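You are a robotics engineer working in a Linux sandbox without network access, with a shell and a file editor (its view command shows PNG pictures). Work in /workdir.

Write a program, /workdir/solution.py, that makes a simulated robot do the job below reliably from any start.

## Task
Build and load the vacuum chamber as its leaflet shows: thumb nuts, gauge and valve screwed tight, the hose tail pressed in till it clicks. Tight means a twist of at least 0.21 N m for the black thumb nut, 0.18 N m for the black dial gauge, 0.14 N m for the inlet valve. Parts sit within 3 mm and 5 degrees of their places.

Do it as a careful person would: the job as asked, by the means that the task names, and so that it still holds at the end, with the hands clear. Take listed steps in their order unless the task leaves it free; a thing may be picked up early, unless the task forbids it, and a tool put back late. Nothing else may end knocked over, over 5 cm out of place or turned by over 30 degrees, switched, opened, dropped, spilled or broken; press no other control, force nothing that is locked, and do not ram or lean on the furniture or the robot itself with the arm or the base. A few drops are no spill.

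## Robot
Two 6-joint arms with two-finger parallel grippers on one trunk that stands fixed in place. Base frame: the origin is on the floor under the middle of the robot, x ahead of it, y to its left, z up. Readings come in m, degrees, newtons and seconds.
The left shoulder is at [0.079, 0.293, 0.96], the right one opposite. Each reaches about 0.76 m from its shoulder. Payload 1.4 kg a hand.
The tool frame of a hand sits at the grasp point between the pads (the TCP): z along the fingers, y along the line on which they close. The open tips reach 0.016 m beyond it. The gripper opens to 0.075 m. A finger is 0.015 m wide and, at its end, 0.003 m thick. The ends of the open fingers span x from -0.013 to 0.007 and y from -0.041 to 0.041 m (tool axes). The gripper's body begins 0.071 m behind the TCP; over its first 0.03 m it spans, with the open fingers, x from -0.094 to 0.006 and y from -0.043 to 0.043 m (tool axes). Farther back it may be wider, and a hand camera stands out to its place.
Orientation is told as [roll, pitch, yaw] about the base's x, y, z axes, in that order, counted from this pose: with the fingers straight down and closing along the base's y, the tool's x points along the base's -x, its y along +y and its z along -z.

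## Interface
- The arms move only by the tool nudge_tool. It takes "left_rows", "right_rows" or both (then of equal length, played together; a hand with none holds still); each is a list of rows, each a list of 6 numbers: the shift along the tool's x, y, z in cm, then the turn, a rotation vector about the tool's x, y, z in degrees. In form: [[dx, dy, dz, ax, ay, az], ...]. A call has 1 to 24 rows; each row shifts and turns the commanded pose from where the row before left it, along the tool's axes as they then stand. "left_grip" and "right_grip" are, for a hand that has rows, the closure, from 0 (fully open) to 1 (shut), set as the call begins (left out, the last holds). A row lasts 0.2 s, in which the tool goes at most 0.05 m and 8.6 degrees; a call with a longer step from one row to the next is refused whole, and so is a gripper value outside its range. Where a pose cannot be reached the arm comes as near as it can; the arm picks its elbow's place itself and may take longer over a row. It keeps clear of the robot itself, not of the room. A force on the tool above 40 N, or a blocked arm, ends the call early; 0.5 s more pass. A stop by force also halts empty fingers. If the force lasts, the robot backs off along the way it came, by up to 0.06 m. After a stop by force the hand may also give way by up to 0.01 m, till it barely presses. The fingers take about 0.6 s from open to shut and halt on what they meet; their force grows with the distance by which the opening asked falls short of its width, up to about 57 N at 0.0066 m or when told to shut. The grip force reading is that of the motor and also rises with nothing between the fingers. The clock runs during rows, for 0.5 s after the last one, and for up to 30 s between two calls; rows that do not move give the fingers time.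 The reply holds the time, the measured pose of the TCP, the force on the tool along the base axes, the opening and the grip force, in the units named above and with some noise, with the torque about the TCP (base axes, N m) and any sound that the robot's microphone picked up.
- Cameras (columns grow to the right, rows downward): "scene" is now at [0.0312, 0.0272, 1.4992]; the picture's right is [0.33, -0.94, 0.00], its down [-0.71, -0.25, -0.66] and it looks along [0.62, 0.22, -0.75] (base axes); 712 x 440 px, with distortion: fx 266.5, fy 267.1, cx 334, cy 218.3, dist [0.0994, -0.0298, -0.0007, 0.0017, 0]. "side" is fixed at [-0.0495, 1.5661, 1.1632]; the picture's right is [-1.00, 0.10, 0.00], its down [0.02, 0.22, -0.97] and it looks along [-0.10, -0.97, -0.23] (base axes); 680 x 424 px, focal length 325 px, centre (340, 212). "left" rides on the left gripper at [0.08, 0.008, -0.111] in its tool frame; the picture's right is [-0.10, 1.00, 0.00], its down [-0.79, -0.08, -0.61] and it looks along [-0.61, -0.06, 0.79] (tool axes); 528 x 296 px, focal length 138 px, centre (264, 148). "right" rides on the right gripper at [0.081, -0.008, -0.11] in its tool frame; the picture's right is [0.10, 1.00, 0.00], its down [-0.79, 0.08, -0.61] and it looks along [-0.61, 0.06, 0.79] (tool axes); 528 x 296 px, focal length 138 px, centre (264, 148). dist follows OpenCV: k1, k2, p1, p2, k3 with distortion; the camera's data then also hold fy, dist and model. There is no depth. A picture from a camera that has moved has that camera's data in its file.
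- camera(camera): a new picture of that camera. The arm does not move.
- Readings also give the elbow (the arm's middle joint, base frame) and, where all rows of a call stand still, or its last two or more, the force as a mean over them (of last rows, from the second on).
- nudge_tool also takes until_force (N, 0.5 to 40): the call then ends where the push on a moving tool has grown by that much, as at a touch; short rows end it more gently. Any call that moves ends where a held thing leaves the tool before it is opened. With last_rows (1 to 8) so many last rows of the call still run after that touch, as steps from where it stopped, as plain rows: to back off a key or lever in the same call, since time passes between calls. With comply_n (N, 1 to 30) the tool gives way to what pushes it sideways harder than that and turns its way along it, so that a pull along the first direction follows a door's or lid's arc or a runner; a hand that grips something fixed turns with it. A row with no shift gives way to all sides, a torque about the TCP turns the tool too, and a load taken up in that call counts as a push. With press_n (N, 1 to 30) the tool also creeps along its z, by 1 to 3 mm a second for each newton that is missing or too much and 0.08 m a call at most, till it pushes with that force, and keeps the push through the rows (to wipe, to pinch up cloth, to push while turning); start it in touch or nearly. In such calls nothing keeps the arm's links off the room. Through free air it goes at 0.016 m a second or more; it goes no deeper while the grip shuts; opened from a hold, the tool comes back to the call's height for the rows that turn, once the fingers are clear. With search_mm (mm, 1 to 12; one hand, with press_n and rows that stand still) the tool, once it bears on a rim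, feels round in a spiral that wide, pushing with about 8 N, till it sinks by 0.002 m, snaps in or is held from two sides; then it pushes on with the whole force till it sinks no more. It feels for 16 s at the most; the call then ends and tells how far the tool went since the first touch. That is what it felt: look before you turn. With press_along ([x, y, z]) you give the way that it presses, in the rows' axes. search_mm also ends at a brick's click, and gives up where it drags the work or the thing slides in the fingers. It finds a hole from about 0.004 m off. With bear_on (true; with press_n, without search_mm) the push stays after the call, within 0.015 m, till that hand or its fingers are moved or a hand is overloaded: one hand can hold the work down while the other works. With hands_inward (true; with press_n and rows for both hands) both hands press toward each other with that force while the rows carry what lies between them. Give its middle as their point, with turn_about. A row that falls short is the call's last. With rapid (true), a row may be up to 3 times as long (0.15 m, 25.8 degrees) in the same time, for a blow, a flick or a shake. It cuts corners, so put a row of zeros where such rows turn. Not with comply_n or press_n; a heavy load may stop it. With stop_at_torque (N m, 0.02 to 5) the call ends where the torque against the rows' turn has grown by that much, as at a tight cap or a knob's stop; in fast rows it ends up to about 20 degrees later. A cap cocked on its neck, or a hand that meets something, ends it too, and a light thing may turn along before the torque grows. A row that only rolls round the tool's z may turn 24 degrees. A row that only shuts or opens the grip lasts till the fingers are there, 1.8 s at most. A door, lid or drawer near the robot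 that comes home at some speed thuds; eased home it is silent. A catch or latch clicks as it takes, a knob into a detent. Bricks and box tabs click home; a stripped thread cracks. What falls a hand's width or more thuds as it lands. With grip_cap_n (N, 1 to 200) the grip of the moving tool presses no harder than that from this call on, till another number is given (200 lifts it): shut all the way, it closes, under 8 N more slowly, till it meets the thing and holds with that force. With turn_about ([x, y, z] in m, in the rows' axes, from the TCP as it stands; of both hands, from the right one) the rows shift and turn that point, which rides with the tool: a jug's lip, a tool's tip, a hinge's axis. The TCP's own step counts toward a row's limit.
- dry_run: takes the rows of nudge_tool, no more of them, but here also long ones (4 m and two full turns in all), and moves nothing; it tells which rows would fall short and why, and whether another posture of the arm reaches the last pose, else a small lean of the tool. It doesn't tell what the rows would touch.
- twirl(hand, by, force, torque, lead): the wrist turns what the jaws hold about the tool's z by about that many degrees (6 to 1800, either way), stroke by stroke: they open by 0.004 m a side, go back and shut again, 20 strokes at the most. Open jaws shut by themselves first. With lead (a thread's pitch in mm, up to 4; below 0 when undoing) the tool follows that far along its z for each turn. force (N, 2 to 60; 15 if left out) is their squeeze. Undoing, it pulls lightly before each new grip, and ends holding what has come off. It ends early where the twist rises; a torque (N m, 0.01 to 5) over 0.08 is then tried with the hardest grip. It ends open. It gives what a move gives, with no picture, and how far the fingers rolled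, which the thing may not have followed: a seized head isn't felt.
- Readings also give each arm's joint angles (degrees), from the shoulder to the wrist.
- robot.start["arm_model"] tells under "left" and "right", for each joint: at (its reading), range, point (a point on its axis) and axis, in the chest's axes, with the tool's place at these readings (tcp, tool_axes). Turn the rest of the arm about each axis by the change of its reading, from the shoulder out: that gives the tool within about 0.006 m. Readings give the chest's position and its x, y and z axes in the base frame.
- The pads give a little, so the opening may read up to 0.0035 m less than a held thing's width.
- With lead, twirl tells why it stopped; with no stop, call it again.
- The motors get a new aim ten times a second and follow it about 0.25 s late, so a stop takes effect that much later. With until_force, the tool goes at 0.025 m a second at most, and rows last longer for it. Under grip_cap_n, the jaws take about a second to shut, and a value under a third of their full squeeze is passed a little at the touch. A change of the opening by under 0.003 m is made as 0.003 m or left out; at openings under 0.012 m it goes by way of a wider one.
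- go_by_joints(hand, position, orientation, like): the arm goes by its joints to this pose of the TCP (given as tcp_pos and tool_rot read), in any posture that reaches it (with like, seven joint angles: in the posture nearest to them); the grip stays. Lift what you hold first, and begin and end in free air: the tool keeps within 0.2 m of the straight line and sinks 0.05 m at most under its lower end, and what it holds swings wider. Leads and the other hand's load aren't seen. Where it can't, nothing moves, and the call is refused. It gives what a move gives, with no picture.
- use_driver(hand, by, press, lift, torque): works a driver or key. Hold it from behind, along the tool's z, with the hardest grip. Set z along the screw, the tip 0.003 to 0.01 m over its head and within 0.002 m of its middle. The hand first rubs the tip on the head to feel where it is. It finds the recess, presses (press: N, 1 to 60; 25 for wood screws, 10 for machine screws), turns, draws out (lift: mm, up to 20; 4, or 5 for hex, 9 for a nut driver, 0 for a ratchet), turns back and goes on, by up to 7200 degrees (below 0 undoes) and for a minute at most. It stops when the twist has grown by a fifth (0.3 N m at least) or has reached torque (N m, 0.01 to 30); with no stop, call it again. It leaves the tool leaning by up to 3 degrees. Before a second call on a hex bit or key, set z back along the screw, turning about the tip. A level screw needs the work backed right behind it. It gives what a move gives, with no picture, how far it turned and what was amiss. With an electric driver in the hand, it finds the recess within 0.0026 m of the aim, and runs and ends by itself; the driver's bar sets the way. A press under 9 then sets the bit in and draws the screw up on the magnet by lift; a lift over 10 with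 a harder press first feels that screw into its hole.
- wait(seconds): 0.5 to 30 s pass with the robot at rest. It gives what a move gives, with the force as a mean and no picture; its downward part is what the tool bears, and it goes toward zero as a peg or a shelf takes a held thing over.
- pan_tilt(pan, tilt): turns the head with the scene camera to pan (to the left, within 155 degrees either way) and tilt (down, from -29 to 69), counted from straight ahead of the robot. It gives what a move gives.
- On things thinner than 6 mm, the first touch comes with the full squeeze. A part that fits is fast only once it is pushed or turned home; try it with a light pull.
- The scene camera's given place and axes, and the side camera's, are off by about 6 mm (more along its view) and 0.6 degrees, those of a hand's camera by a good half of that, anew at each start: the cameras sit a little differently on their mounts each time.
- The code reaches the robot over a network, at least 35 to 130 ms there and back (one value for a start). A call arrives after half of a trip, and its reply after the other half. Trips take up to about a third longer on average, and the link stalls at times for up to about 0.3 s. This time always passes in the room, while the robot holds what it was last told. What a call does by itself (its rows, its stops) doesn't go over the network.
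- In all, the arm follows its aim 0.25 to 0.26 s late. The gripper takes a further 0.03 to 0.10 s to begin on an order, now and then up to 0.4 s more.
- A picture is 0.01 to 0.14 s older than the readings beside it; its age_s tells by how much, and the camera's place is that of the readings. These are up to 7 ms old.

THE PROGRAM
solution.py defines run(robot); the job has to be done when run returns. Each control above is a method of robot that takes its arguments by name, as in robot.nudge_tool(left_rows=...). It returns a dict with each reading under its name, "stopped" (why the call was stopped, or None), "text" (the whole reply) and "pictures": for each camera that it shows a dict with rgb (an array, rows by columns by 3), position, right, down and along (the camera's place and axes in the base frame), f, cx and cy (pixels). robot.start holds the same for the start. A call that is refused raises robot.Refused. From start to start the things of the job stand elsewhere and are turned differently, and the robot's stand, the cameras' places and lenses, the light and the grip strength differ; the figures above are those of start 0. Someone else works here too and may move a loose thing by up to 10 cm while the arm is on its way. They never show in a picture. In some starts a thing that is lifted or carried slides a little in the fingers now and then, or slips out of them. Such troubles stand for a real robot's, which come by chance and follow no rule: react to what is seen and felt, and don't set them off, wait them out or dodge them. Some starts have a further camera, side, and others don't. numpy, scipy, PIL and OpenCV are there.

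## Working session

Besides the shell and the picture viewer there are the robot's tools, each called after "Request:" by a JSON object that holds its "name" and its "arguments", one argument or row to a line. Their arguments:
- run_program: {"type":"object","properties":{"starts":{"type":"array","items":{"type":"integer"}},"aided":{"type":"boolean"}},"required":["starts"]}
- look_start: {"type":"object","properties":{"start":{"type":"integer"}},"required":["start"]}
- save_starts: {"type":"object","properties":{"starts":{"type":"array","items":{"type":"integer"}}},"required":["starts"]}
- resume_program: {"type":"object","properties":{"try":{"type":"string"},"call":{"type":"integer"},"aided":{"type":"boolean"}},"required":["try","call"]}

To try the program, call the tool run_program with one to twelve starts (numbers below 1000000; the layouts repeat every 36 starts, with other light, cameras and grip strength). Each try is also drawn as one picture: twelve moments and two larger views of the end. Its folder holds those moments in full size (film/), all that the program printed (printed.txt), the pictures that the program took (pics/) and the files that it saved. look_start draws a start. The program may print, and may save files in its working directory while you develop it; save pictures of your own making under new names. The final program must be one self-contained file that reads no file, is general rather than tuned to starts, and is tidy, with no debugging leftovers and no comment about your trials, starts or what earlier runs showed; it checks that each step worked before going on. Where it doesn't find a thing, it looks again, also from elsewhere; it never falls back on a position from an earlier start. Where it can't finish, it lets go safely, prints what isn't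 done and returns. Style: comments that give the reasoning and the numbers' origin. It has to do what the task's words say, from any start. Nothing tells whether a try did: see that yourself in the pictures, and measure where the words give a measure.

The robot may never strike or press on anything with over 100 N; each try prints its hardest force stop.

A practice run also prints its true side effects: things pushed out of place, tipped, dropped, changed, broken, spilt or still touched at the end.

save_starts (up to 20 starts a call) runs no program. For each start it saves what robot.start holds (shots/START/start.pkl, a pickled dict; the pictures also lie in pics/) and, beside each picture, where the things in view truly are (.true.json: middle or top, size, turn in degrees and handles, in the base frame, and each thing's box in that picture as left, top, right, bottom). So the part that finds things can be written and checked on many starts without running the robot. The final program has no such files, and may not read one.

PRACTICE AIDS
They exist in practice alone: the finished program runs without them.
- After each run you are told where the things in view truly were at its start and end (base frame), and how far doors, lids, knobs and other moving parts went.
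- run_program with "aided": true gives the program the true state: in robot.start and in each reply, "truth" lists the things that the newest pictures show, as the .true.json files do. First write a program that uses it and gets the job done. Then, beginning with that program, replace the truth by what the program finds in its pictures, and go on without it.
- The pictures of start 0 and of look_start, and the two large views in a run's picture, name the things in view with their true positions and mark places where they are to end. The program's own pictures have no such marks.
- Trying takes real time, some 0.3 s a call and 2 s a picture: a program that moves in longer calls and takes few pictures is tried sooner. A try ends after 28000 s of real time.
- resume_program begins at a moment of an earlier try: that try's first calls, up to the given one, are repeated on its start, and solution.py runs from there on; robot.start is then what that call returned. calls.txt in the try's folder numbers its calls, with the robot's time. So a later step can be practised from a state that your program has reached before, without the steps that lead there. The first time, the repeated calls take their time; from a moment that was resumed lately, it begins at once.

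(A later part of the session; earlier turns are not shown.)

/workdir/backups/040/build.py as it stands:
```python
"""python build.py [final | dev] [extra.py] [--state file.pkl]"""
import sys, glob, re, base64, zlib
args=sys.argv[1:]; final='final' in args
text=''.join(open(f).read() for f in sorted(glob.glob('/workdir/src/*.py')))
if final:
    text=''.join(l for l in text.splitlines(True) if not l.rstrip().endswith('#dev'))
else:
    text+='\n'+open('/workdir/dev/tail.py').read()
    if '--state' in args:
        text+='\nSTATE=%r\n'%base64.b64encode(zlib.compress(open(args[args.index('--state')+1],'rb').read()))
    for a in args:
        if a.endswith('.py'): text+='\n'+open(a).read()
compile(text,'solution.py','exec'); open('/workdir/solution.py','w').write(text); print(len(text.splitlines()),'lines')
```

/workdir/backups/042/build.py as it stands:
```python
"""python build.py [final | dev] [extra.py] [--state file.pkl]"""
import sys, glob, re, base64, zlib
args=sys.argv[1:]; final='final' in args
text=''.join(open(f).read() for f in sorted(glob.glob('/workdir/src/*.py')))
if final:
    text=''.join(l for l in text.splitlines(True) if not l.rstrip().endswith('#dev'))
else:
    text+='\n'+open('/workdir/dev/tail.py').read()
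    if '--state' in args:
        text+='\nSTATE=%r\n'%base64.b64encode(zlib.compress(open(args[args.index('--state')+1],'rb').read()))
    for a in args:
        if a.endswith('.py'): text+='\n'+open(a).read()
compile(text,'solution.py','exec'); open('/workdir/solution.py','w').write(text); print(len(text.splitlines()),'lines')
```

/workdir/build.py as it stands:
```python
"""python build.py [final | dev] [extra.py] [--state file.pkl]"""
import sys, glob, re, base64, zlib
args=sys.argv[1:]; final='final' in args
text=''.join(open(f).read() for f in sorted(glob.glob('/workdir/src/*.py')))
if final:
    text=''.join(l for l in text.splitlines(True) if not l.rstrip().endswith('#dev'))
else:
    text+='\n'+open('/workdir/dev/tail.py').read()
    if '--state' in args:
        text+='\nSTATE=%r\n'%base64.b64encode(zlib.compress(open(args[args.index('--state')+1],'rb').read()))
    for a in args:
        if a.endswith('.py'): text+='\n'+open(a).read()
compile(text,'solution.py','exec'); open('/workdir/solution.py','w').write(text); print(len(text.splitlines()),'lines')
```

Request:
{"name": "run_program", "arguments": {
  "starts": [4,9],
  "aided": true
}}

```text
start 4: the program ran to its end; ended at 499 s after 252 calls; force stops 0; side effects: none; picture: runs/048_start4/film.png
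truly, at the start (base frame, m): chamber base middle [0.479, 0.066, 0.82], turned -90.0 degrees; flat black gasket middle [0.373, 0.428, 0.754], turned -88.0 degrees; red rim gasket middle [0.621, 0.46, 0.745], turned 112.0 degrees; clear chamber tube middle [0.576, 0.284, 0.795], turned 72.0 degrees; white blank cradle middle [0.417, 0.221, 0.75], turned 128.0 degrees; steel sinker weight middle [0.332, 0.151, 0.752], turned 0.0 degrees; chamber lid middle [0.569, -0.176, 0.76], turned -88.0 degrees; maple pen blank middle [0.436, -0.24, 0.785], turned -91.0 degrees; maple pen blank middle [0.435, -0.285, 0.785], turned -91.0 degrees; maple pen blank middle [0.434, -0.33, 0.785], turned -91.0 degrees; wide steel washer middle [0.373, -0.088, 0.767], turned -91.0 degrees; wide steel washer middle [0.372, -0.144, 0.767], turned -91.0 degrees; wide steel washer middle [0.37, -0.2, 0.767], turned -91.0 degrees; blue sealing ring middle [0.369, -0.256, 0.767], turned -91.0 degrees; blue sealing ring middle [0.368, -0.312, 0.767], turned -91.0 degrees; black thumb nut middle [0.401, 0.299, 0.747], turned 62.0 degrees
truly, at the end (base frame, m): chamber base middle [0.479, 0.066, 0.82], turned -90.0 degrees; flat black gasket middle [0.373, 0.428, 0.754], turned -88.0 degrees; red rim gasket middle [0.621, 0.46, 0.745], turned 112.0 degrees; clear chamber tube middle [0.576, 0.284, 0.795], turned 72.0 degrees; white blank cradle middle [0.417, 0.221, 0.75], turned 128.0 degrees; steel sinker weight middle [0.332, 0.151, 0.752], turned 0.0 degrees; chamber lid middle [0.57, -0.177, 0.76], turned -89.0 degrees; maple pen blank middle [0.435, -0.24, 0.785], turned -91.0 degrees; maple pen blank middle [0.435, -0.285, 0.785], turned -91.0 degrees; maple pen blank middle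 [0.434, -0.33, 0.785], turned -91.0 degrees; wide steel washer middle [0.373, -0.088, 0.767], turned -91.0 degrees; wide steel washer middle [0.371, -0.144, 0.767], turned -91.0 degrees; wide steel washer middle [0.37, -0.2, 0.767], turned -91.0 degrees; blue sealing ring middle [0.557, -0.146, 0.767], turned -53.0 degrees; blue sealing ring middle [0.557, -0.209, 0.769], turned 7.0 degrees; black thumb nut middle [0.401, 0.299, 0.747], turned 62.0 degrees
Trouble with the ring: forced lift.
Trouble with the ring: the ring has not stayed in its place.
rings in

start 9: the program ran to its end; ended at 358 s after 195 calls; force stops 0; side effects: none; picture: runs/048_start9/film.png
truly, at the start (base frame, m): chamber base middle [0.493, 0.124, 0.82], turned -94.0 degrees; flat black gasket middle [0.389, 0.496, 0.754], turned -85.0 degrees; red rim gasket middle [0.583, 0.507, 0.745], turned 89.0 degrees; clear chamber tube middle [0.552, 0.371, 0.795], turned -94.0 degrees; white blank cradle middle [0.329, 0.352, 0.75], turned -17.0 degrees; steel sinker weight middle [0.319, 0.254, 0.752], turned -106.0 degrees; chamber lid middle [0.56, -0.084, 0.76], turned -72.0 degrees; maple pen blank middle [0.387, -0.224, 0.785], turned -84.0 degrees; maple pen blank middle [0.391, -0.269, 0.785], turned -84.0 degrees; maple pen blank middle [0.396, -0.314, 0.785], turned -84.0 degrees; wide steel washer middle [0.305, -0.082, 0.767], turned -84.0 degrees; wide steel washer middle [0.311, -0.137, 0.767], turned -84.0 degrees; wide steel washer middle [0.317, -0.193, 0.767], turned -84.0 degrees; blue sealing ring middle [0.323, -0.249, 0.767], turned -84.0 degrees; blue sealing ring middle [0.328, -0.304, 0.767], turned -84.0 degrees; black thumb nut middle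 [0.386, 0.279, 0.747], turned -132.0 degrees
truly, at the end (base frame, m): chamber base middle [0.493, 0.124, 0.82], turned -94.0 degrees; flat black gasket middle [0.389, 0.496, 0.754], turned -85.0 degrees; red rim gasket middle [0.583, 0.507, 0.745], turned 89.0 degrees; clear chamber tube middle [0.552, 0.371, 0.795], turned -94.0 degrees; white blank cradle middle [0.329, 0.352, 0.75], turned -17.0 degrees; steel sinker weight middle [0.319, 0.254, 0.752], turned -106.0 degrees; chamber lid middle [0.564, -0.093, 0.76], turned -72.0 degrees; maple pen blank middle [0.386, -0.224, 0.785], turned -84.0 degrees; maple pen blank middle [0.391, -0.269, 0.785], turned -84.0 degrees; maple pen blank middle [0.396, -0.314, 0.785], turned -84.0 degrees; wide steel washer middle [0.305, -0.082, 0.767], turned -84.0 degrees; wide steel washer middle [0.311, -0.137, 0.767], turned -84.0 degrees; wide steel washer middle [0.317, -0.193, 0.767], turned -84.0 degrees; blue sealing ring middle [0.542, -0.066, 0.767], turned -47.0 degrees; blue sealing ring middle [0.562, -0.127, 0.767], turned -106.0 degrees; black thumb nut middle [0.386, 0.279, 0.747], turned -132.0 degrees
Trouble with the ring: forced lift.
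rings in
```

```bash
cd /workdir; for s in 4 9; do echo == $s; grep -E "OFFSET|RING|LIFT|PUSH|FAILED|opening|at grasp|PLAN|CHECKPOINT|held|LOCATE|found|BUG" runs/048_start$s/notes.txt | cut -c1-170; done
```

```text
== 4
  36 PLAN ring right 0.76 18.00 20.00
  43   at grasp [1.06 0.06 0.76] [-0.   -0.33 -0.01]
  44   opening 19.20 6.2
  47     held [-0.19 -0.11 -0.29] [0.01 0.15 0.  ] 1.00 1.00 0.43 19.20
  47 CHECKPOINT took ring wall 112 clock 117.20
  51     held [-0.22 -0.1  -0.33] [-0.01  0.72  0.  ] 1.00 1.00 0.43 19.20
  52 CHECKPOINT over ring wall 132 clock 133.00
  52 OFFSET [-3.51  0.78  0.    0.    0.    0.  ]
  54     held [-0.12 -0.08 -0.35] [0.1  1.18 0.01] 0.85 0.85 0.43 19.20
  61     held [-0.67  0.1  -0.43] [-0.    0.16 -0.  ] 0.51 0.44 0.44 19.20
  72   RING [-3.13  0.63  0.96] 0.74 [ 0.29 -0.04  0.96] 0.96
  72   LIFT right 1.64 24.00
  74   RING [-2.23 -0.21  0.82] 0.73 [ 0.16 -0.08  0.81] 0.96
  76   RING [-2.3   0.44  0.75] 0.84 [ 0.13 -0.18  0.8 ] 0.96
  84   at grasp [ 0.31  0.08 -0.9 ] [-0.09 -0.04 -0.07]
  85   opening 19.20 6.1
  87     held [ 0.71 -0.03  1.18] [0.   0.14 0.  ] 0.53 0.22 0.43 19.20
  87 FAILED forced lift
  87 CHECKPOINT failed ring wall 174 clock 172.90
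  91     held [-0.02 -0.01 -0.05] [-0.   -0.02  0.  ] 0.56 0.53 0.43 19.20
  92 CHECKPOINT over ring wall 183 clock 179.80
  94     held [ 0.44 -0.04 -0.1 ] [0.05 0.11 0.01] 0.48 0.48 0.43 19.20
  98     held [0.24 0.01 0.02] [0.07 0.27 0.  ] 0.59 0.55 0.43 19.20
 106   RING [-0.16 -0.33  0.87] 0.68 [0.34 0.04 0.3 ] 1.00
 106 CHECKPOINT done ring wall 203 clock 195.10
 106 PLAN ring right 0.79 18.00 20.00
 112   at grasp [ 0.09 -0.08  0.73] [ 0.   -0.07 -0.32]
 113   opening 19.20 11.3
 116     held [-0.15 -0.08 -0.23] [-0.01  0.23  0.  ] 1.00 1.00 0.43 19.20
 116 CHECKPOINT took ring wall 218 clock 212.40
 120     held [-0.17 -0.07 -0.26] [-0.01  0.37  0.  ] 1.00 1.00 0.43 19.20
 121 CHECKPOINT over ring wall 236 clock 226.60
 121 OFFSET [-3.47 -0.97  0.    0.    0.    0.  ]
 123     held [-1.01 -0.2   0.36] [0.   0.56 0.  ] 0.78 0.86 0.41 19.20
 128     held [-0.62 -0.09  0.08] [-0.02  0.41  0.  ] 0.52 0.50 0.43 19.20
 138   RING [-2.07 -0.36  0.91] 0.69 [ 0.39 -0.24  1.01] 1.00
 138   PUSH right 0.69 18.00
 142   RING [-3.7   2.06  1.01] 0.67 [ 0.57  0.62 -0.48] 0.73
 144   RING [-3.97 -0.52  1.21] 0.59 [ 0.61  0.78 -0.58] 0.72
 154   at grasp [2.84 0.16 3.96] [-0.17 -0.82  0.15]
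 158   RING [-4.44 -0.24  1.15] 0.57 [ 0.43  0.55 -0.48] 0.65
 158   PUSH right 0.61 18.00
 160   RING [-4.38 -0.06  1.11] 0.60 [ 0.55  0.52 -0.25] 0.70
 162   RING [-4.61  1.74  1.01] 0.91 [ 0.46  0.69 -0.47] 0.84
 164   at grasp [-0.49 -0.07  0.15] [-0.49  0.   -0.06]
 168   RING [-1.81 -0.26  1.  ] 0.36 [ 0.26  0.42 -0.31] 0.60
 218 CHECKPOINT done ring wall 398 clock 434.30
 218 FAILED the ring has not stayed in its place
 218 CHECKPOINT failed ring wall 398 clock 434.30
 224 PLAN ring right 2.46 30.00 20.00
 230   at grasp [0.73 0.53 0.77] [ 0.21 -0.06  1.03]
 231   opening 19.00 10.5
 233     held [-0.69 -0.3  -1.28] [-0.17  4.5  -0.04] 1.00 0.27 0.61 19.00
 233 CHECKPOINT took ring wall 422 clock 465.30
 236     held [-0.04 -0.11  0.01] [-0.36 -0.99  0.03] 0.89 0.92 0.61 19.00
 237 CHECKPOINT over ring wall 436 clock 477.10
 238     held [-0.13  0.33 -0.04] [-0.52 -3.42 -0.13] 0.57 0.50 0.59 19.00
 241     held [-0.11 -0.52 -0.03] [-0.02 -3.28  0.18] 0.60 0.68 0.58 19.00
 248   RING [0.1  0.93 1.16] 0.72 [0.03 0.11 0.51] 1.00
 248 CHECKPOINT done ring wall 452 clock 490.20
== 9
  36 PLAN ring left 1.18 36.00 20.00
  45   at grasp [ 0.29  1.58 -1.9 ] [0.35 0.17 0.11]
  46   opening 18.90 11.6
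  49     held [-0.11 -0.08 -0.34] [-0.02  0.69 -0.  ] 0.76 0.61 0.43 18.90
  49 CHECKPOINT took ring wall 122 clock 126.70
  53     held [-0.04  0.15 -0.14] [ 0.03 -0.1   0.01] 0.83 0.65 0.43 18.90
  54 CHECKPOINT over ring wall 142 clock 142.40
  54 OFFSET [-3.51  0.78  0.    0.    0.    0.  ]
  56     held [ 1.13  0.01 -0.33] [-0.02  0.31 -0.  ] 0.80 0.66 0.44 18.90
  62     held [-0.23  0.11 -0.32] [ 0.01 -1.07  0.  ] 0.73 0.67 0.44 18.90
  72   RING [-1.98  1.09  0.78] 0.78 [-0.19 -0.46  1.02] 0.94
  72   LIFT left 2.04 30.00
  74   RING [-1.44  0.86  0.81] 0.71 [-0.57  0.17  1.63] 0.93
  76   RING [-1.47  1.51  0.65] 0.70 [-0.57  0.1   1.43] 0.93
  84   at grasp [ 0.26  0.15 -0.9 ] [-0.03  0.02 -0.03]
  85   opening 18.60 10.6
  87     held [-0.14 -0.06 -0.33] [-0.    0.54  0.  ] 0.54 0.69 0.46 18.60
  87 FAILED forced lift
  87 CHECKPOINT failed ring wall 187 clock 181.40
  93     held [-0.04 -0.04 -0.12] [0.   0.32 0.  ] 0.71 0.70 0.46 18.60
  94 CHECKPOINT over ring wall 205 clock 195.10
  96     held [ 3.46 -0.06 -2.52] [-0.05  2.66  0.  ] 0.88 0.52 0.47 18.60
 101     held [-0.26  0.04 -0.06] [-0.   -0.17 -0.  ] 0.83 0.84 0.48 18.60
 105     held [-0.16 -0.02  0.07] [-0.01 -0.02 -0.  ] 0.80 0.80 0.48 18.60
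 110   RING [-0.45  0.04  0.81] 0.87 [-0.41  0.18  1.39] 0.94
 110 CHECKPOINT done ring wall 229 clock 211.90
 110 PLAN ring right 1.28 18.00 20.00
 119   at grasp [-0.2  -0.2  -0.08] [ 0.08 -0.04  0.04]
 120   opening 19.20 7.7
 123     held [-0.26 -0.08 -0.35] [-0.    0.16 -0.  ] 1.00 0.95 0.45 19.20
 123 CHECKPOINT took ring wall 245 clock 232.60
 129     held [-0.02 -0.05 -0.02] [-0.04 -0.01 -0.  ] 1.00 1.00 0.44 19.20
 130 CHECKPOINT over ring wall 274 clock 256.90
 130 OFFSET [-3.47 -0.97  0.    0.    0.    0.  ]
 132     held [-1.23 -0.07  0.77] [-0.    0.06 -0.  ] 0.81 0.79 0.46 19.20
 138     held [ 1.63  0.41 -0.77] [-0.09  0.74  0.  ] 0.89 0.60 0.44 19.20
 151   RING [-1.6  -0.76  0.99] 0.56 [ 0.02 -0.35  0.84] 1.00
 151   PUSH left 1.44 42.00
 154   RING [-2.53 -0.89  0.94] 0.66 [-0.26  0.2   0.74] 0.94
 156   RING [-2.15 -0.11  0.87] 0.61 [-0.17  0.02  0.58] 0.92
 159   at grasp [-0.21  0.3  -1.53] [0.09 0.03 0.26]
 163   RING [-2.15 -0.83  0.89] 0.74 [-0.34  0.24  0.84] 0.94
 163   PUSH left 1.66 47.00
 165   RING [-2.54 -0.76  1.05] 0.82 [-0.16  0.42  0.81] 0.94
 167   RING [-3.37 -0.7   0.98] 0.59 [-0.35  0.36  0.59] 0.94
 170   at grasp [-0.64 -0.   -0.27] [-0.32  0.05 -0.37]
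 174   RING [-1.51  1.47  0.74] 0.71 [-0.17  0.45  0.79] 0.96
 174   PUSH right 0.34 24.00
 179   RING [-0.82  1.37  1.07] 0.72 [ 0.16 -0.28  0.43] 1.00
 181   RING [-2.16  0.69  1.04] 0.78 [ 0.17 -0.3   0.36] 1.00
 188   at grasp [-0.4   0.35  0.96] [-0.52 -0.17  0.03]
 192   RING [-0.2  -0.47  0.9 ] 0.89 [ 0.09 -0.28  0.56] 1.00
 192 CHECKPOINT done ring wall 357 clock 350.10
```

```bash
cd /workdir && mkdir -p backups/049 && cp -r src backups/049/ && python build.py final && cp solution.py backups/049/solution.py && grep -nE "note\(|checkpoint|snapshot|traceback|#dev|truth|open\(" solution.py; python -m pyflakes solution.py 2>&1 | head
```

```text
3304 lines
python3.13: No module named pyflakes
```

Request:
{"name": "run_program", "arguments": {
  "starts": [118,119,120,121,122,123,124,125,126,127],
  "aided": false
}}

```text
start 118: the program ran to its end; ended at 2454 s after 1084 calls; force stops 0; side effects: none; picture: runs/049_start118/film.png
truly, at the start (base frame, m): chamber base middle [0.563, 0.096, 0.82], turned -1.0 degrees; flat black gasket middle [0.399, 0.401, 0.754], turned -101.0 degrees; red rim gasket middle [0.674, 0.467, 0.745], turned 79.0 degrees; clear chamber tube middle [0.625, 0.319, 0.795], turned -95.0 degrees; white blank cradle middle [0.514, 0.43, 0.75], turned 101.0 degrees; steel sinker weight middle [0.481, 0.28, 0.752], turned 7.0 degrees; chamber lid middle [0.615, -0.159, 0.76], turned -104.0 degrees; maple pen blank middle [0.456, -0.218, 0.785], turned -79.0 degrees; maple pen blank middle [0.464, -0.262, 0.785], turned -79.0 degrees; maple pen blank middle [0.473, -0.306, 0.785], turned -79.0 degrees; wide steel washer middle [0.362, -0.083, 0.767], turned -79.0 degrees; wide steel washer middle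 [0.373, -0.138, 0.767], turned -79.0 degrees; wide steel washer middle [0.384, -0.193, 0.767], turned -79.0 degrees; blue sealing ring middle [0.394, -0.248, 0.767], turned -79.0 degrees; blue sealing ring middle [0.405, -0.303, 0.767], turned -79.0 degrees; black thumb nut middle [0.384, 0.164, 0.747], turned 94.0 degrees
truly, at the end (base frame, m): chamber base middle [0.42, 0.067, 0.82], turned 2.0 degrees; flat black gasket middle [0.419, 0.068, 0.755], turned 176.0 degrees; red rim gasket middle [0.421, 0.068, 0.866], turned 12.0 degrees; clear chamber tube middle [0.42, 0.067, 0.812], turned -144.0 degrees; white blank cradle middle [0.419, 0.068, 0.763], turned 2.0 degrees; steel sinker weight middle [0.419, 0.068, 0.842], turned 2.0 degrees; chamber lid middle [0.419, 0.08, 0.879], turned 3.0 degrees; maple pen blank middle [0.442, 0.07, 0.797], turned -88.0 degrees; maple pen blank middle [0.418, 0.068, 0.797], turned -87.0 degrees; maple pen blank middle [0.394, 0.067, 0.797], turned -87.0 degrees; blue sealing ring middle [0.387, 0.066, 0.886], turned -38.0 degrees; black thumb nut middle [0.478, 0.022, 0.886], turned 61.0 degrees; black thumb nut middle [0.417, 0.141, 0.886], turned -148.0 degrees; black thumb nut middle [0.365, 0.018, 0.886], turned -5.0 degrees; black dial gauge middle [0.387, 0.066, 0.917], turned -131.0 degrees; inlet valve middle [0.447, 0.068, 0.905], turned -81.0 degrees
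Trouble with the cradle: the left arm was stopped: stopped in row 12 (left hand): the held thing left the tool; the commanded pose is now the measured one.
Trouble with the sinker: the sinker is not where it was.
The chamber is built and loaded.

start 119: the program ran to its end; ended at 2570 s after 1118 calls; force stops 0; side effects: none; picture: runs/049_start119/film.png
truly, at the start (base frame, m): chamber base middle [0.562, 0.033, 0.82], turned 93.0 degrees; flat black gasket middle [0.418, 0.404, 0.754], turned -125.0 degrees; red rim gasket middle [0.628, 0.395, 0.745], turned -54.0 degrees; clear chamber tube middle [0.557, 0.221, 0.795], turned -92.0 degrees; white blank cradle middle [0.375, 0.206, 0.75], turned -42.0 degrees; steel sinker weight middle [0.397, -0.029, 0.752], turned -5.0 degrees; chamber lid middle [0.558, -0.199, 0.76], turned -87.0 degrees; maple pen blank middle [0.389, -0.296, 0.785], turned -99.0 degrees; maple pen blank middle [0.381, -0.341, 0.785], turned -99.0 degrees; maple pen blank middle [0.374, -0.385, 0.785], turned -99.0 degrees; wide steel washer middle [0.347, -0.138, 0.767], turned -99.0 degrees; wide steel washer middle [0.338, -0.193, 0.767], turned -99.0 degrees; wide steel washer middle [0.329, -0.248, 0.767], turned -99.0 degrees; blue sealing ring middle [0.321, -0.304, 0.767], turned -99.0 degrees; blue sealing ring middle [0.312, -0.359, 0.767], turned -99.0 degrees; black thumb nut middle [0.337, 0.049, 0.747], turned 124.0 degrees
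truly, at the end (base frame, m): chamber base middle [0.443, -0.023, 0.82], turned 92.0 degrees; flat black gasket middle [0.443, -0.024, 0.755], turned -153.0 degrees; red rim gasket middle [0.443, -0.024, 0.866], turned -93.0 degrees; clear chamber tube middle [0.443, -0.023, 0.812], turned -119.0 degrees; white blank cradle middle [0.443, -0.024, 0.763], turned -88.0 degrees; steel sinker weight middle [0.443, -0.023, 0.842], turned 91.0 degrees; chamber lid middle [0.431, -0.025, 0.879], turned 92.0 degrees; maple pen blank middle [0.441, 0.0, 0.797], turned -89.0 degrees; maple pen blank middle [0.442, -0.024, 0.797], turned 2.0 degrees; maple pen blank middle [0.443, -0.048, 0.797], turned 2.0 degrees; wide steel washer middle [0.463, -0.186, 0.741], turned 25.0 degrees; black thumb nut middle [0.37, -0.026, 0.886], turned 45.0 degrees; black thumb nut middle [0.493, -0.078, 0.884], turned -114.0 degrees; black thumb nut middle [0.489, 0.035, 0.886], turned -39.0 degrees; black dial gauge middle [0.445, -0.056, 0.917], turned -150.0 degrees; inlet valve middle [0.438, 0.006, 0.905], turned -69.0 degrees
Trouble with the lid: the lid is not where it was.
Trouble with the washer: out of the right arm's reach.
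The chamber is built and loaded.

start 120: the program ran to its end; ended at 2134 s after 1017 calls; force stops 0; side effects: none; picture: runs/049_start120/film.png
truly, at the start (base frame, m): chamber base middle [0.53, 0.134, 0.82], turned -88.0 degrees; flat black gasket middle [0.475, 0.49, 0.754], turned -83.0 degrees; red rim gasket middle [0.69, 0.491, 0.745], turned 0.0 degrees; clear chamber tube middle [0.63, 0.336, 0.795], turned 171.0 degrees; white blank cradle middle [0.402, 0.363, 0.75], turned 91.0 degrees; steel sinker weight middle [0.471, 0.316, 0.752], turned -110.0 degrees; chamber lid middle [0.68, -0.143, 0.76], turned -88.0 degrees; maple pen blank middle [0.525, -0.194, 0.785], turned -86.0 degrees; maple pen blank middle [0.529, -0.238, 0.785], turned -86.0 degrees; maple pen blank middle [0.532, -0.283, 0.785], turned -86.0 degrees; wide steel washer middle [0.448, -0.049, 0.767], turned -86.0 degrees; wide steel washer middle [0.452, -0.105, 0.767], turned -86.0 degrees; wide steel washer middle [0.457, -0.161, 0.767], turned -86.0 degrees; blue sealing ring middle [0.461, -0.217, 0.767], turned -86.0 degrees; blue sealing ring middle [0.465, -0.272, 0.767], turned -86.0 degrees; black thumb nut middle [0.695, 0.153, 0.747], turned 164.0 degrees
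truly, at the end (base frame, m): chamber base middle [0.462, 0.092, 0.82], turned -86.0 degrees; flat black gasket middle [0.462, 0.093, 0.755], turned -142.0 degrees; red rim gasket middle [0.462, 0.093, 0.866], turned -54.0 degrees; clear chamber tube middle [0.462, 0.093, 0.812], turned 146.0 degrees; white blank cradle middle [0.462, 0.092, 0.763], turned -86.0 degrees; steel sinker weight middle [0.46, 0.093, 0.842], turned 93.0 degrees; chamber lid middle [0.474, 0.093, 0.879], turned -86.0 degrees; maple pen blank middle [0.459, 0.115, 0.797], turned 4.0 degrees; maple pen blank middle [0.462, 0.091, 0.797], turned 4.0 degrees; maple pen blank middle [0.463, 0.067, 0.797], turned 4.0 degrees; blue sealing ring middle [0.46, 0.124, 0.886], turned -72.0 degrees; black thumb nut middle [0.536, 0.097, 0.886], turned 87.0 degrees; black thumb nut middle [0.419, 0.033, 0.886], turned -39.0 degrees; black thumb nut middle [0.411, 0.146, 0.886], turned 135.0 degrees; black dial gauge middle [0.46, 0.124, 0.917], turned -138.0 degrees; inlet valve middle [0.459, 0.058, 0.905], turned -67.0 degrees
The chamber is built and loaded.

start 121: the program ran to its end; ended at 3108 s after 1228 calls; force stops 0; side effects: none; picture: runs/049_start121/film.png
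truly, at the start (base frame, m): chamber base middle [0.543, 0.103, 0.82], turned -90.0 degrees; flat black gasket middle [0.52, 0.467, 0.754], turned -110.0 degrees; red rim gasket middle [0.783, 0.441, 0.745], turned 110.0 degrees; clear chamber tube middle [0.626, 0.285, 0.795], turned 77.0 degrees; white blank cradle middle [0.723, 0.008, 0.75], turned -25.0 degrees; steel sinker weight middle [0.39, 0.434, 0.752], turned 101.0 degrees; chamber lid middle [0.664, -0.152, 0.76], turned -66.0 degrees; maple pen blank middle [0.491, -0.182, 0.785], turned -87.0 degrees; maple pen blank middle [0.493, -0.227, 0.785], turned -87.0 degrees; maple pen blank middle [0.495, -0.272, 0.785], turned -87.0 degrees; wide steel washer middle [0.418, -0.035, 0.767], turned -87.0 degrees; wide steel washer middle [0.421, -0.091, 0.767], turned -87.0 degrees; wide steel washer middle [0.424, -0.147, 0.767], turned -87.0 degrees; blue sealing ring middle [0.426, -0.203, 0.767], turned -87.0 degrees; blue sealing ring middle [0.429, -0.259, 0.767], turned -87.0 degrees; black thumb nut middle [0.727, 0.229, 0.747], turned -126.0 degrees
truly, at the end (base frame, m): chamber base middle [0.458, 0.228, 0.82], turned -15.0 degrees; flat black gasket middle [0.457, 0.229, 0.755], turned -85.0 degrees; red rim gasket middle [0.459, 0.229, 0.866], turned 135.0 degrees; clear chamber tube middle [0.458, 0.229, 0.812], turned 117.0 degrees; white blank cradle middle [0.457, 0.228, 0.763], turned -15.0 degrees; steel sinker weight middle [0.457, 0.226, 0.842], turned -15.0 degrees; chamber lid middle [0.461, 0.24, 0.879], turned -15.0 degrees; maple pen blank middle [0.433, 0.234, 0.797], turned 75.0 degrees; maple pen blank middle [0.457, 0.228, 0.797], turned -15.0 degrees; maple pen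 blank middle [0.48, 0.221, 0.797], turned 75.0 degrees; wide steel washer middle [0.5, 0.167, 0.878], turned -10.0 degrees; wide steel washer middle [0.391, 0.196, 0.878], turned 17.0 degrees; wide steel washer middle [0.476, 0.299, 0.878], turned 20.0 degrees; blue sealing ring middle [0.426, -0.203, 0.767], turned -87.0 degrees; blue sealing ring middle [0.429, -0.259, 0.767], turned -87.0 degrees; black thumb nut middle [0.391, 0.196, 0.887], turned 46.0 degrees
Trouble with the red gasket: the red gasket does not go into its seat.
Trouble with the nut: the nut is not where it was.
Trouble with the nut: the fingers have slipped off the nut.
Trouble with the nut: the left arm was stopped: stopped in row 4 (left hand): the held thing left the tool; the commanded pose is now the measured one.
Trouble with the nut: the left arm was stopped: stopped in row 3 (left hand): the held thing left the tool; the commanded pose is now the measured one.
Trouble with the nut: the left arm was stopped: stopped in row 4 (left hand): the held thing left the tool; the commanded pose is now the measured one.
Trouble with the nut: the base is not where it was.
Trouble with the nut: the nut has left the fingers.
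Trouble with the nut: out of the left arm's reach.
Trouble with the nut: the base is not where it was.
Trouble with the nut: the nut has left the fingers.
Stopped: the nut has left the fingers. Not done: nut, ring, ring, valve, gauge, tail.

start 122: the program ran to its end; ended at 4387 s after 1630 calls; force stops 0; side effects: none; picture: runs/049_start122/film.png
truly, at the start (base frame, m): chamber base middle [0.482, 0.129, 0.82], turned -179.0 degrees; flat black gasket middle [0.35, 0.462, 0.754], turned -95.0 degrees; red rim gasket middle [0.656, 0.472, 0.745], turned 103.0 degrees; clear chamber tube middle [0.567, 0.324, 0.795], turned -174.0 degrees; white blank cradle middle [0.337, 0.307, 0.75], turned -47.0 degrees; steel sinker weight middle [0.32, 0.099, 0.752], turned 167.0 degrees; chamber lid middle [0.59, -0.152, 0.76], turned -90.0 degrees; maple pen blank middle [0.441, -0.179, 0.785], turned -90.0 degrees; maple pen blank middle [0.441, -0.224, 0.785], turned -90.0 degrees; maple pen blank middle [0.441, -0.269, 0.785], turned -90.0 degrees; wide steel washer middle [0.374, -0.03, 0.767], turned -90.0 degrees; wide steel washer middle [0.374, -0.086, 0.767], turned -90.0 degrees; wide steel washer middle [0.375, -0.142, 0.767], turned -90.0 degrees; blue sealing ring middle [0.375, -0.198, 0.767], turned -90.0 degrees; blue sealing ring middle [0.375, -0.254, 0.767], turned -90.0 degrees; black thumb nut middle [0.3, 0.0, 0.747], turned -129.0 degrees
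truly, at the end (base frame, m): chamber base middle [0.433, 0.111, 0.82], turned -179.0 degrees; flat black gasket middle [0.434, 0.111, 0.755], turned 156.0 degrees; red rim gasket middle [0.432, 0.11, 0.866], turned 27.0 degrees; clear chamber tube middle [0.432, 0.111, 0.812], turned 146.0 degrees; white blank cradle middle [0.433, 0.111, 0.763], turned 1.0 degrees; steel sinker weight middle [0.434, 0.111, 0.842], turned -179.0 degrees; chamber lid middle [0.588, -0.153, 0.76], turned -91.0 degrees; maple pen blank middle [0.457, 0.112, 0.797], turned -88.0 degrees; maple pen blank middle [0.432, 0.11, 0.797], turned -88.0 degrees; maple pen blank middle [0.408, 0.11, 0.797], turned -86.0 degrees; wide steel washer middle [0.374, -0.03, 0.767], turned -90.0 degrees; wide steel washer middle [0.374, -0.086, 0.767], turned -90.0 degrees; wide steel washer middle [0.375, -0.142, 0.767], turned -90.0 degrees; blue sealing ring middle [0.375, -0.198, 0.767], turned -90.0 degrees; blue sealing ring middle [0.375, -0.254, 0.767], turned -90.0 degrees; black thumb nut middle [0.3, 0.0, 0.747], turned -129.0 degrees
Trouble with the red gasket: the red gasket is not where it was.
Trouble with the red gasket: the red gasket meets something on its way down.
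Trouble with the red gasket: the red gasket does not come to rest over its seat.
Trouble with the red gasket: the red gasket does not come to rest over its seat.
Trouble with the red gasket: the red gasket does not go into its seat.
Trouble with the red gasket: the red gasket does not go into its seat.
Trouble with the lid: the lid is not where it was.
Trouble with the lid: the lid is not where it was.
Trouble with the lid: the lid is not where it was.
Trouble with the lid: the lid is not where it was.
Trouble with the lid: the lid is not where it was.
Trouble with the lid: neither hand can take the lid.
Trouble with the lid: neither hand can take the lid.
Trouble with the lid: neither hand can take the lid.
Trouble with the lid: neither hand can take the lid.
Stopped: neither hand can take the lid. Not done: lid, washer, washer, washer, nut, nut, nut, ring, ring, valve, gauge, tail.

start 123: the program ran to its end; ended at 2330 s after 1034 calls; force stops 0; side effects: none; picture: runs/049_start123/film.png
truly, at the start (base frame, m): chamber base middle [0.535, 0.163, 0.82], turned -101.0 degrees; flat black gasket middle [0.446, 0.497, 0.754], turned -53.0 degrees; red rim gasket middle [0.699, 0.555, 0.745], turned 139.0 degrees; clear chamber tube middle [0.631, 0.388, 0.795], turned 166.0 degrees; white blank cradle middle [0.5, 0.347, 0.75], turned -17.0 degrees; steel sinker weight middle [0.366, 0.33, 0.752], turned 70.0 degrees; chamber lid middle [0.57, -0.088, 0.76], turned -65.0 degrees; maple pen blank middle [0.424, -0.174, 0.785], turned -89.0 degrees; maple pen blank middle [0.424, -0.219, 0.785], turned -89.0 degrees; maple pen blank middle [0.425, -0.264, 0.785], turned -89.0 degrees; wide steel washer middle [0.356, -0.025,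 0.767], turned -89.0 degrees; wide steel washer middle [0.357, -0.081, 0.767], turned -89.0 degrees; wide steel washer middle [0.357, -0.137, 0.767], turned -89.0 degrees; blue sealing ring middle [0.358, -0.193, 0.767], turned -89.0 degrees; blue sealing ring middle [0.359, -0.249, 0.767], turned -89.0 degrees; black thumb nut middle [0.371, 0.098, 0.747], turned 152.0 degrees
truly, at the end (base frame, m): chamber base middle [0.427, 0.112, 0.82], turned -100.0 degrees; flat black gasket middle [0.427, 0.112, 0.755], turned -121.0 degrees; red rim gasket middle [0.428, 0.112, 0.866], turned 77.0 degrees; clear chamber tube middle [0.428, 0.111, 0.812], turned 116.0 degrees; white blank cradle middle [0.427, 0.112, 0.763], turned -100.0 degrees; steel sinker weight middle [0.425, 0.113, 0.842], turned -100.0 degrees; chamber lid middle [0.439, 0.109, 0.879], turned -100.0 degrees; maple pen blank middle [0.431, 0.136, 0.797], turned -10.0 degrees; maple pen blank middle [0.426, 0.112, 0.797], turned -10.0 degrees; maple pen blank middle [0.423, 0.089, 0.797], turned -10.0 degrees; black thumb nut middle [0.37, 0.065, 0.886], turned 124.0 degrees; black thumb nut middle [0.5, 0.099, 0.886], turned -87.0 degrees; black thumb nut middle [0.39, 0.176, 0.886], turned -130.0 degrees; black dial gauge middle [0.432, 0.143, 0.917], turned -134.0 degrees; inlet valve middle [0.416, 0.079, 0.905], turned -82.0 degrees; push-in hose tail middle [0.421, 0.08, 0.943], turned -70.0 degrees
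Trouble with the sinker: the left arm was stopped: stopped in row 17 (left hand): the held thing left the tool; the commanded pose is now the measured one.
The chamber is built and loaded.

start 124: the program ran to its end; ended at 2731 s after 1193 calls; force stops 0; side effects: none; picture: runs/049_start124/film.png
truly, at the start (base frame, m): chamber base middle [0.48, 0.07, 0.82], turned -90.0 degrees; flat black gasket middle [0.356, 0.419, 0.754], turned -88.0 degrees; red rim gasket middle [0.621, 0.426, 0.745], turned 175.0 degrees; clear chamber tube middle [0.573, 0.255, 0.795], turned 89.0 degrees; white blank cradle middle [0.43, 0.218, 0.75], turned -65.0 degrees; steel sinker weight middle [0.319, 0.239, 0.752], turned 61.0 degrees; chamber lid middle [0.566, -0.175, 0.76], turned -90.0 degrees; maple pen blank middle [0.404, -0.287, 0.785], turned -93.0 degrees; maple pen blank middle [0.401, -0.332, 0.785], turned -93.0 degrees; maple pen blank middle [0.399, -0.377, 0.785], turned -93.0 degrees; wide steel washer middle [0.345, -0.134, 0.767], turned -93.0 degrees; wide steel washer middle [0.342, -0.19, 0.767], turned -93.0 degrees; wide steel washer middle [0.339, -0.246, 0.767], turned -93.0 degrees; blue sealing ring middle [0.337, -0.302, 0.767], turned -93.0 degrees; blue sealing ring middle [0.334, -0.358, 0.767], turned -93.0 degrees; black thumb nut middle [0.503, -0.063, 0.747], turned 6.0 degrees
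truly, at the end (base frame, m): chamber base middle [0.404, 0.063, 0.82], turned -88.0 degrees; flat black gasket middle [0.404, 0.062, 0.755], turned -124.0 degrees; red rim gasket middle [0.404, 0.063, 0.866], turned 108.0 degrees; clear chamber tube middle [0.403, 0.063, 0.812], turned 63.0 degrees; white blank cradle middle [0.403, 0.062, 0.763], turned -88.0 degrees; steel sinker weight middle [0.403, 0.063, 0.842], turned -88.0 degrees; chamber lid middle [0.417, 0.063, 0.879], turned -88.0 degrees; maple pen blank middle [0.402, 0.085, 0.797], turned 2.0 degrees; maple pen blank middle [0.403, 0.061, 0.797], turned 2.0 degrees; maple pen blank middle [0.404, 0.037, 0.797], turned 3.0 degrees; blue sealing ring middle [0.403, 0.094, 0.886], turned -148.0 degrees; blue sealing ring middle [0.405, 0.031, 0.886], turned -37.0 degrees; black thumb nut middle [0.359, 0.004, 0.886], turned 22.0 degrees; black thumb nut middle [0.478, 0.066, 0.886], turned -122.0 degrees; black thumb nut middle [0.354, 0.117, 0.886], turned 124.0 degrees; black dial gauge middle [0.403, 0.094, 0.917], turned -132.0 degrees
Trouble with the nut: the nut is not where it was.
Trouble with the washer: the washer does not go into its seat.
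Trouble with the nut: the nut is not where it was.
The chamber is built and loaded.

start 125: the program ran to its end; ended at 2073 s after 977 calls; force stops 0; side effects: none; picture: runs/049_start125/film.png
truly, at the start (base frame, m): chamber base middle [0.568, 0.001, 0.82], turned -86.0 degrees; flat black gasket middle [0.404, 0.333, 0.754], turned -78.0 degrees; red rim gasket middle [0.63, 0.35, 0.745], turned -8.0 degrees; clear chamber tube middle [0.632, 0.191, 0.795], turned 159.0 degrees; white blank cradle middle [0.493, 0.213, 0.75], turned 149.0 degrees; steel sinker weight middle [0.427, 0.109, 0.752], turned 105.0 degrees; chamber lid middle [0.592, -0.323, 0.76], turned -106.0 degrees; maple pen blank middle [0.432, -0.373, 0.785], turned -94.0 degrees; maple pen blank middle [0.429, -0.417, 0.785], turned -94.0 degrees; maple pen blank middle [0.425, -0.462, 0.785], turned -94.0 degrees; wide steel washer middle [0.377, -0.218, 0.767], turned -94.0 degrees; wide steel washer middle [0.373, -0.274, 0.767], turned -94.0 degrees; wide steel washer middle [0.369, -0.33, 0.767], turned -94.0 degrees; blue sealing ring middle [0.365, -0.386, 0.767], turned -94.0 degrees; blue sealing ring middle [0.361, -0.442, 0.767], turned -94.0 degrees; black thumb nut middle [0.408, 0.19, 0.747], turned 35.0 degrees
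truly, at the end (base frame, m): chamber base middle [0.417, 0.037, 0.82], turned -90.0 degrees; flat black gasket middle [0.418, 0.037, 0.755], turned -121.0 degrees; red rim gasket middle [0.417, 0.037, 0.866], turned -59.0 degrees; clear chamber tube middle [0.417, 0.037, 0.812], turned 128.0 degrees; white blank cradle middle [0.417, 0.036, 0.763], turned 90.0 degrees; steel sinker weight middle [0.417, 0.037, 0.842], turned 89.0 degrees; chamber lid middle [0.429, 0.036, 0.879], turned -90.0 degrees; maple pen blank middle [0.416, 0.06, 0.797], turned 0.0 degrees; maple pen blank middle [0.416, 0.035, 0.797], turned 0.0 degrees; maple pen blank middle [0.416, 0.012, 0.797], turned 1.0 degrees; black thumb nut middle [0.369, -0.02, 0.886], turned -3.0 degrees; black thumb nut middle [0.491, 0.036, 0.886], turned -26.0 degrees; black thumb nut middle [0.37, 0.094, 0.886], turned 41.0 degrees; black dial gauge middle [0.417, 0.068, 0.917], turned -144.0 degrees; inlet valve middle [0.413, 0.001, 0.905], turned -51.0 degrees; push-in hose tail middle [0.416, 0.004, 0.943], turned -52.0 degrees
The chamber is built and loaded.

start 126: the program ran to its end; ended at 2133 s after 1002 calls; force stops 0; side effects: none; picture: runs/049_start126/film.png
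truly, at the start (base frame, m): chamber base middle [0.493, 0.071, 0.82], turned -142.0 degrees; flat black gasket middle [0.403, 0.406, 0.754], turned -98.0 degrees; red rim gasket middle [0.581, 0.407, 0.745], turned -112.0 degrees; clear chamber tube middle [0.51, 0.26, 0.795], turned -90.0 degrees; white blank cradle middle [0.415, 0.251, 0.75], turned -97.0 degrees; steel sinker weight middle [0.32, 0.191, 0.752], turned -77.0 degrees; chamber lid middle [0.529, -0.187, 0.76], turned -83.0 degrees; maple pen blank middle [0.332, -0.265, 0.785], turned -90.0 degrees; maple pen blank middle [0.332, -0.31, 0.785], turned -90.0 degrees; maple pen blank middle [0.332, -0.355, 0.785], turned -90.0 degrees; wide steel washer middle [0.266, -0.115, 0.767], turned -90.0 degrees; wide steel washer middle [0.266, -0.171, 0.767], turned -90.0 degrees; wide steel washer middle [0.266, -0.227, 0.767], turned -90.0 degrees; blue sealing ring middle [0.266, -0.283, 0.767], turned -90.0 degrees; blue sealing ring middle [0.266, -0.339, 0.767], turned -90.0 degrees; black thumb nut middle [0.267, 0.431, 0.747], turned 5.0 degrees
truly, at the end (base frame, m): chamber base middle [0.434, 0.005, 0.82], turned -147.0 degrees; flat black gasket middle [0.434, 0.004, 0.755], turned -143.0 degrees; red rim gasket middle [0.433, 0.005, 0.866], turned -158.0 degrees; clear chamber tube middle [0.433, 0.005, 0.812], turned -126.0 degrees; white blank cradle middle [0.433, 0.005, 0.763], turned -147.0 degrees; steel sinker weight middle [0.433, 0.003, 0.842], turned -147.0 degrees; chamber lid middle [0.44, -0.006, 0.879], turned -147.0 degrees; maple pen blank middle [0.453, 0.018, 0.797], turned -147.0 degrees; maple pen blank middle [0.434, 0.005, 0.797], turned -148.0 degrees; maple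 pen blank middle [0.413, -0.008, 0.797], turned -58.0 degrees; black thumb nut middle [0.455, 0.076, 0.886], turned 26.0 degrees; black thumb nut middle [0.475, -0.057, 0.886], turned 62.0 degrees; black thumb nut middle [0.36, 0.013, 0.886], turned 51.0 degrees; black dial gauge middle [0.46, 0.022, 0.917], turned -153.0 degrees; inlet valve middle [0.403, -0.016, 0.905], turned -57.0 degrees; push-in hose tail middle [0.407, -0.014, 0.943], turned -71.0 degrees
The chamber is built and loaded.

start 127: the program ran to its end; ended at 2733 s after 1074 calls; force stops 0; side effects: none; picture: runs/049_start127/film.png
truly, at the start (base frame, m): chamber base middle [0.606, 0.041, 0.82], turned -89.0 degrees; flat black gasket middle [0.493, 0.382, 0.754], turned -94.0 degrees; red rim gasket middle [0.677, 0.393, 0.745], turned -114.0 degrees; clear chamber tube middle [0.667, 0.228, 0.795], turned 105.0 degrees; white blank cradle middle [0.545, 0.267, 0.75], turned 2.0 degrees; steel sinker weight middle [0.481, 0.128, 0.752], turned 91.0 degrees; chamber lid middle [0.661, -0.252, 0.76], turned -86.0 degrees; maple pen blank middle [0.486, -0.316, 0.785], turned -92.0 degrees; maple pen blank middle [0.485, -0.361, 0.785], turned -92.0 degrees; maple pen blank middle [0.483, -0.406, 0.785], turned -92.0 degrees; wide steel washer middle [0.424, -0.165, 0.767], turned -92.0 degrees; wide steel washer middle [0.422, -0.221, 0.767], turned -92.0 degrees; wide steel washer middle [0.421, -0.277, 0.767], turned -92.0 degrees; black thumb nut middle [0.587, -0.106, 0.747], turned 15.0 degrees; black thumb nut middle [0.402, 0.243, 0.747], turned -173.0 degrees; black thumb nut middle [0.409, 0.149, 0.747], turned 72.0 degrees
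truly, at the end (base frame, m): chamber base middle [0.455, -0.047, 0.82], turned -101.0 degrees; flat black gasket middle [0.456, -0.048, 0.755], turned -159.0 degrees; red rim gasket middle [0.455, -0.046, 0.866], turned -175.0 degrees; clear chamber tube middle [0.455, -0.047, 0.812], turned 51.0 degrees; white blank cradle middle [0.454, -0.048, 0.763], turned -101.0 degrees; steel sinker weight middle [0.456, -0.045, 0.842], turned 79.0 degrees; chamber lid middle [0.467, -0.049, 0.879], turned -101.0 degrees; maple pen blank middle [0.459, -0.024, 0.797], turned -11.0 degrees; maple pen blank middle [0.454, -0.047, 0.797], turned -11.0 degrees; maple pen blank middle [0.45, -0.07, 0.797], turned -11.0 degrees; wide steel washer middle [0.527, -0.061, 0.878], turned -71.0 degrees; blue sealing ring middle [0.419, -0.335, 0.767], turned -91.0 degrees; blue sealing ring middle [0.418, -0.391, 0.767], turned -91.0 degrees; black thumb nut middle [0.528, -0.062, 0.886], turned 86.0 degrees; black thumb nut middle [0.398, -0.094, 0.886], turned 134.0 degrees; black thumb nut middle [0.42, 0.017, 0.886], turned 19.0 degrees
Trouble with the lid: the right arm was stopped: stopped in row 10 (right hand): the held thing left the tool; the commanded pose is now the measured one.
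Trouble with the nut: the nut is not where it was.
Trouble with the nut: the base is not where it was.
Trouble with the nut: the fingers have slipped off the nut.
Trouble with the nut: the fingers have slipped off the nut.
Trouble with the nut: out of the right arm's reach.
Trouble with the nut: out of the right arm's reach.
Trouble with the nut: the right arm was stopped: stopped in row 16 (right hand): the held thing left the tool; the commanded pose is now the measured one.
Trouble with the nut: the base is not where it was.
Trouble with the nut: the nut has left the fingers.
Trouble with the nut: out of the right arm's reach.
Trouble with the nut: the right arm was stopped: stopped in row 6 (right hand): the held thing left the tool; the commanded pose is now the measured one.
Stopped: the right arm was stopped: stopped in row 6 (right hand): the held thing left the tool; the commanded pose is now the measured one. Not done: nut, ring, ring, valve, gauge, tail.
```

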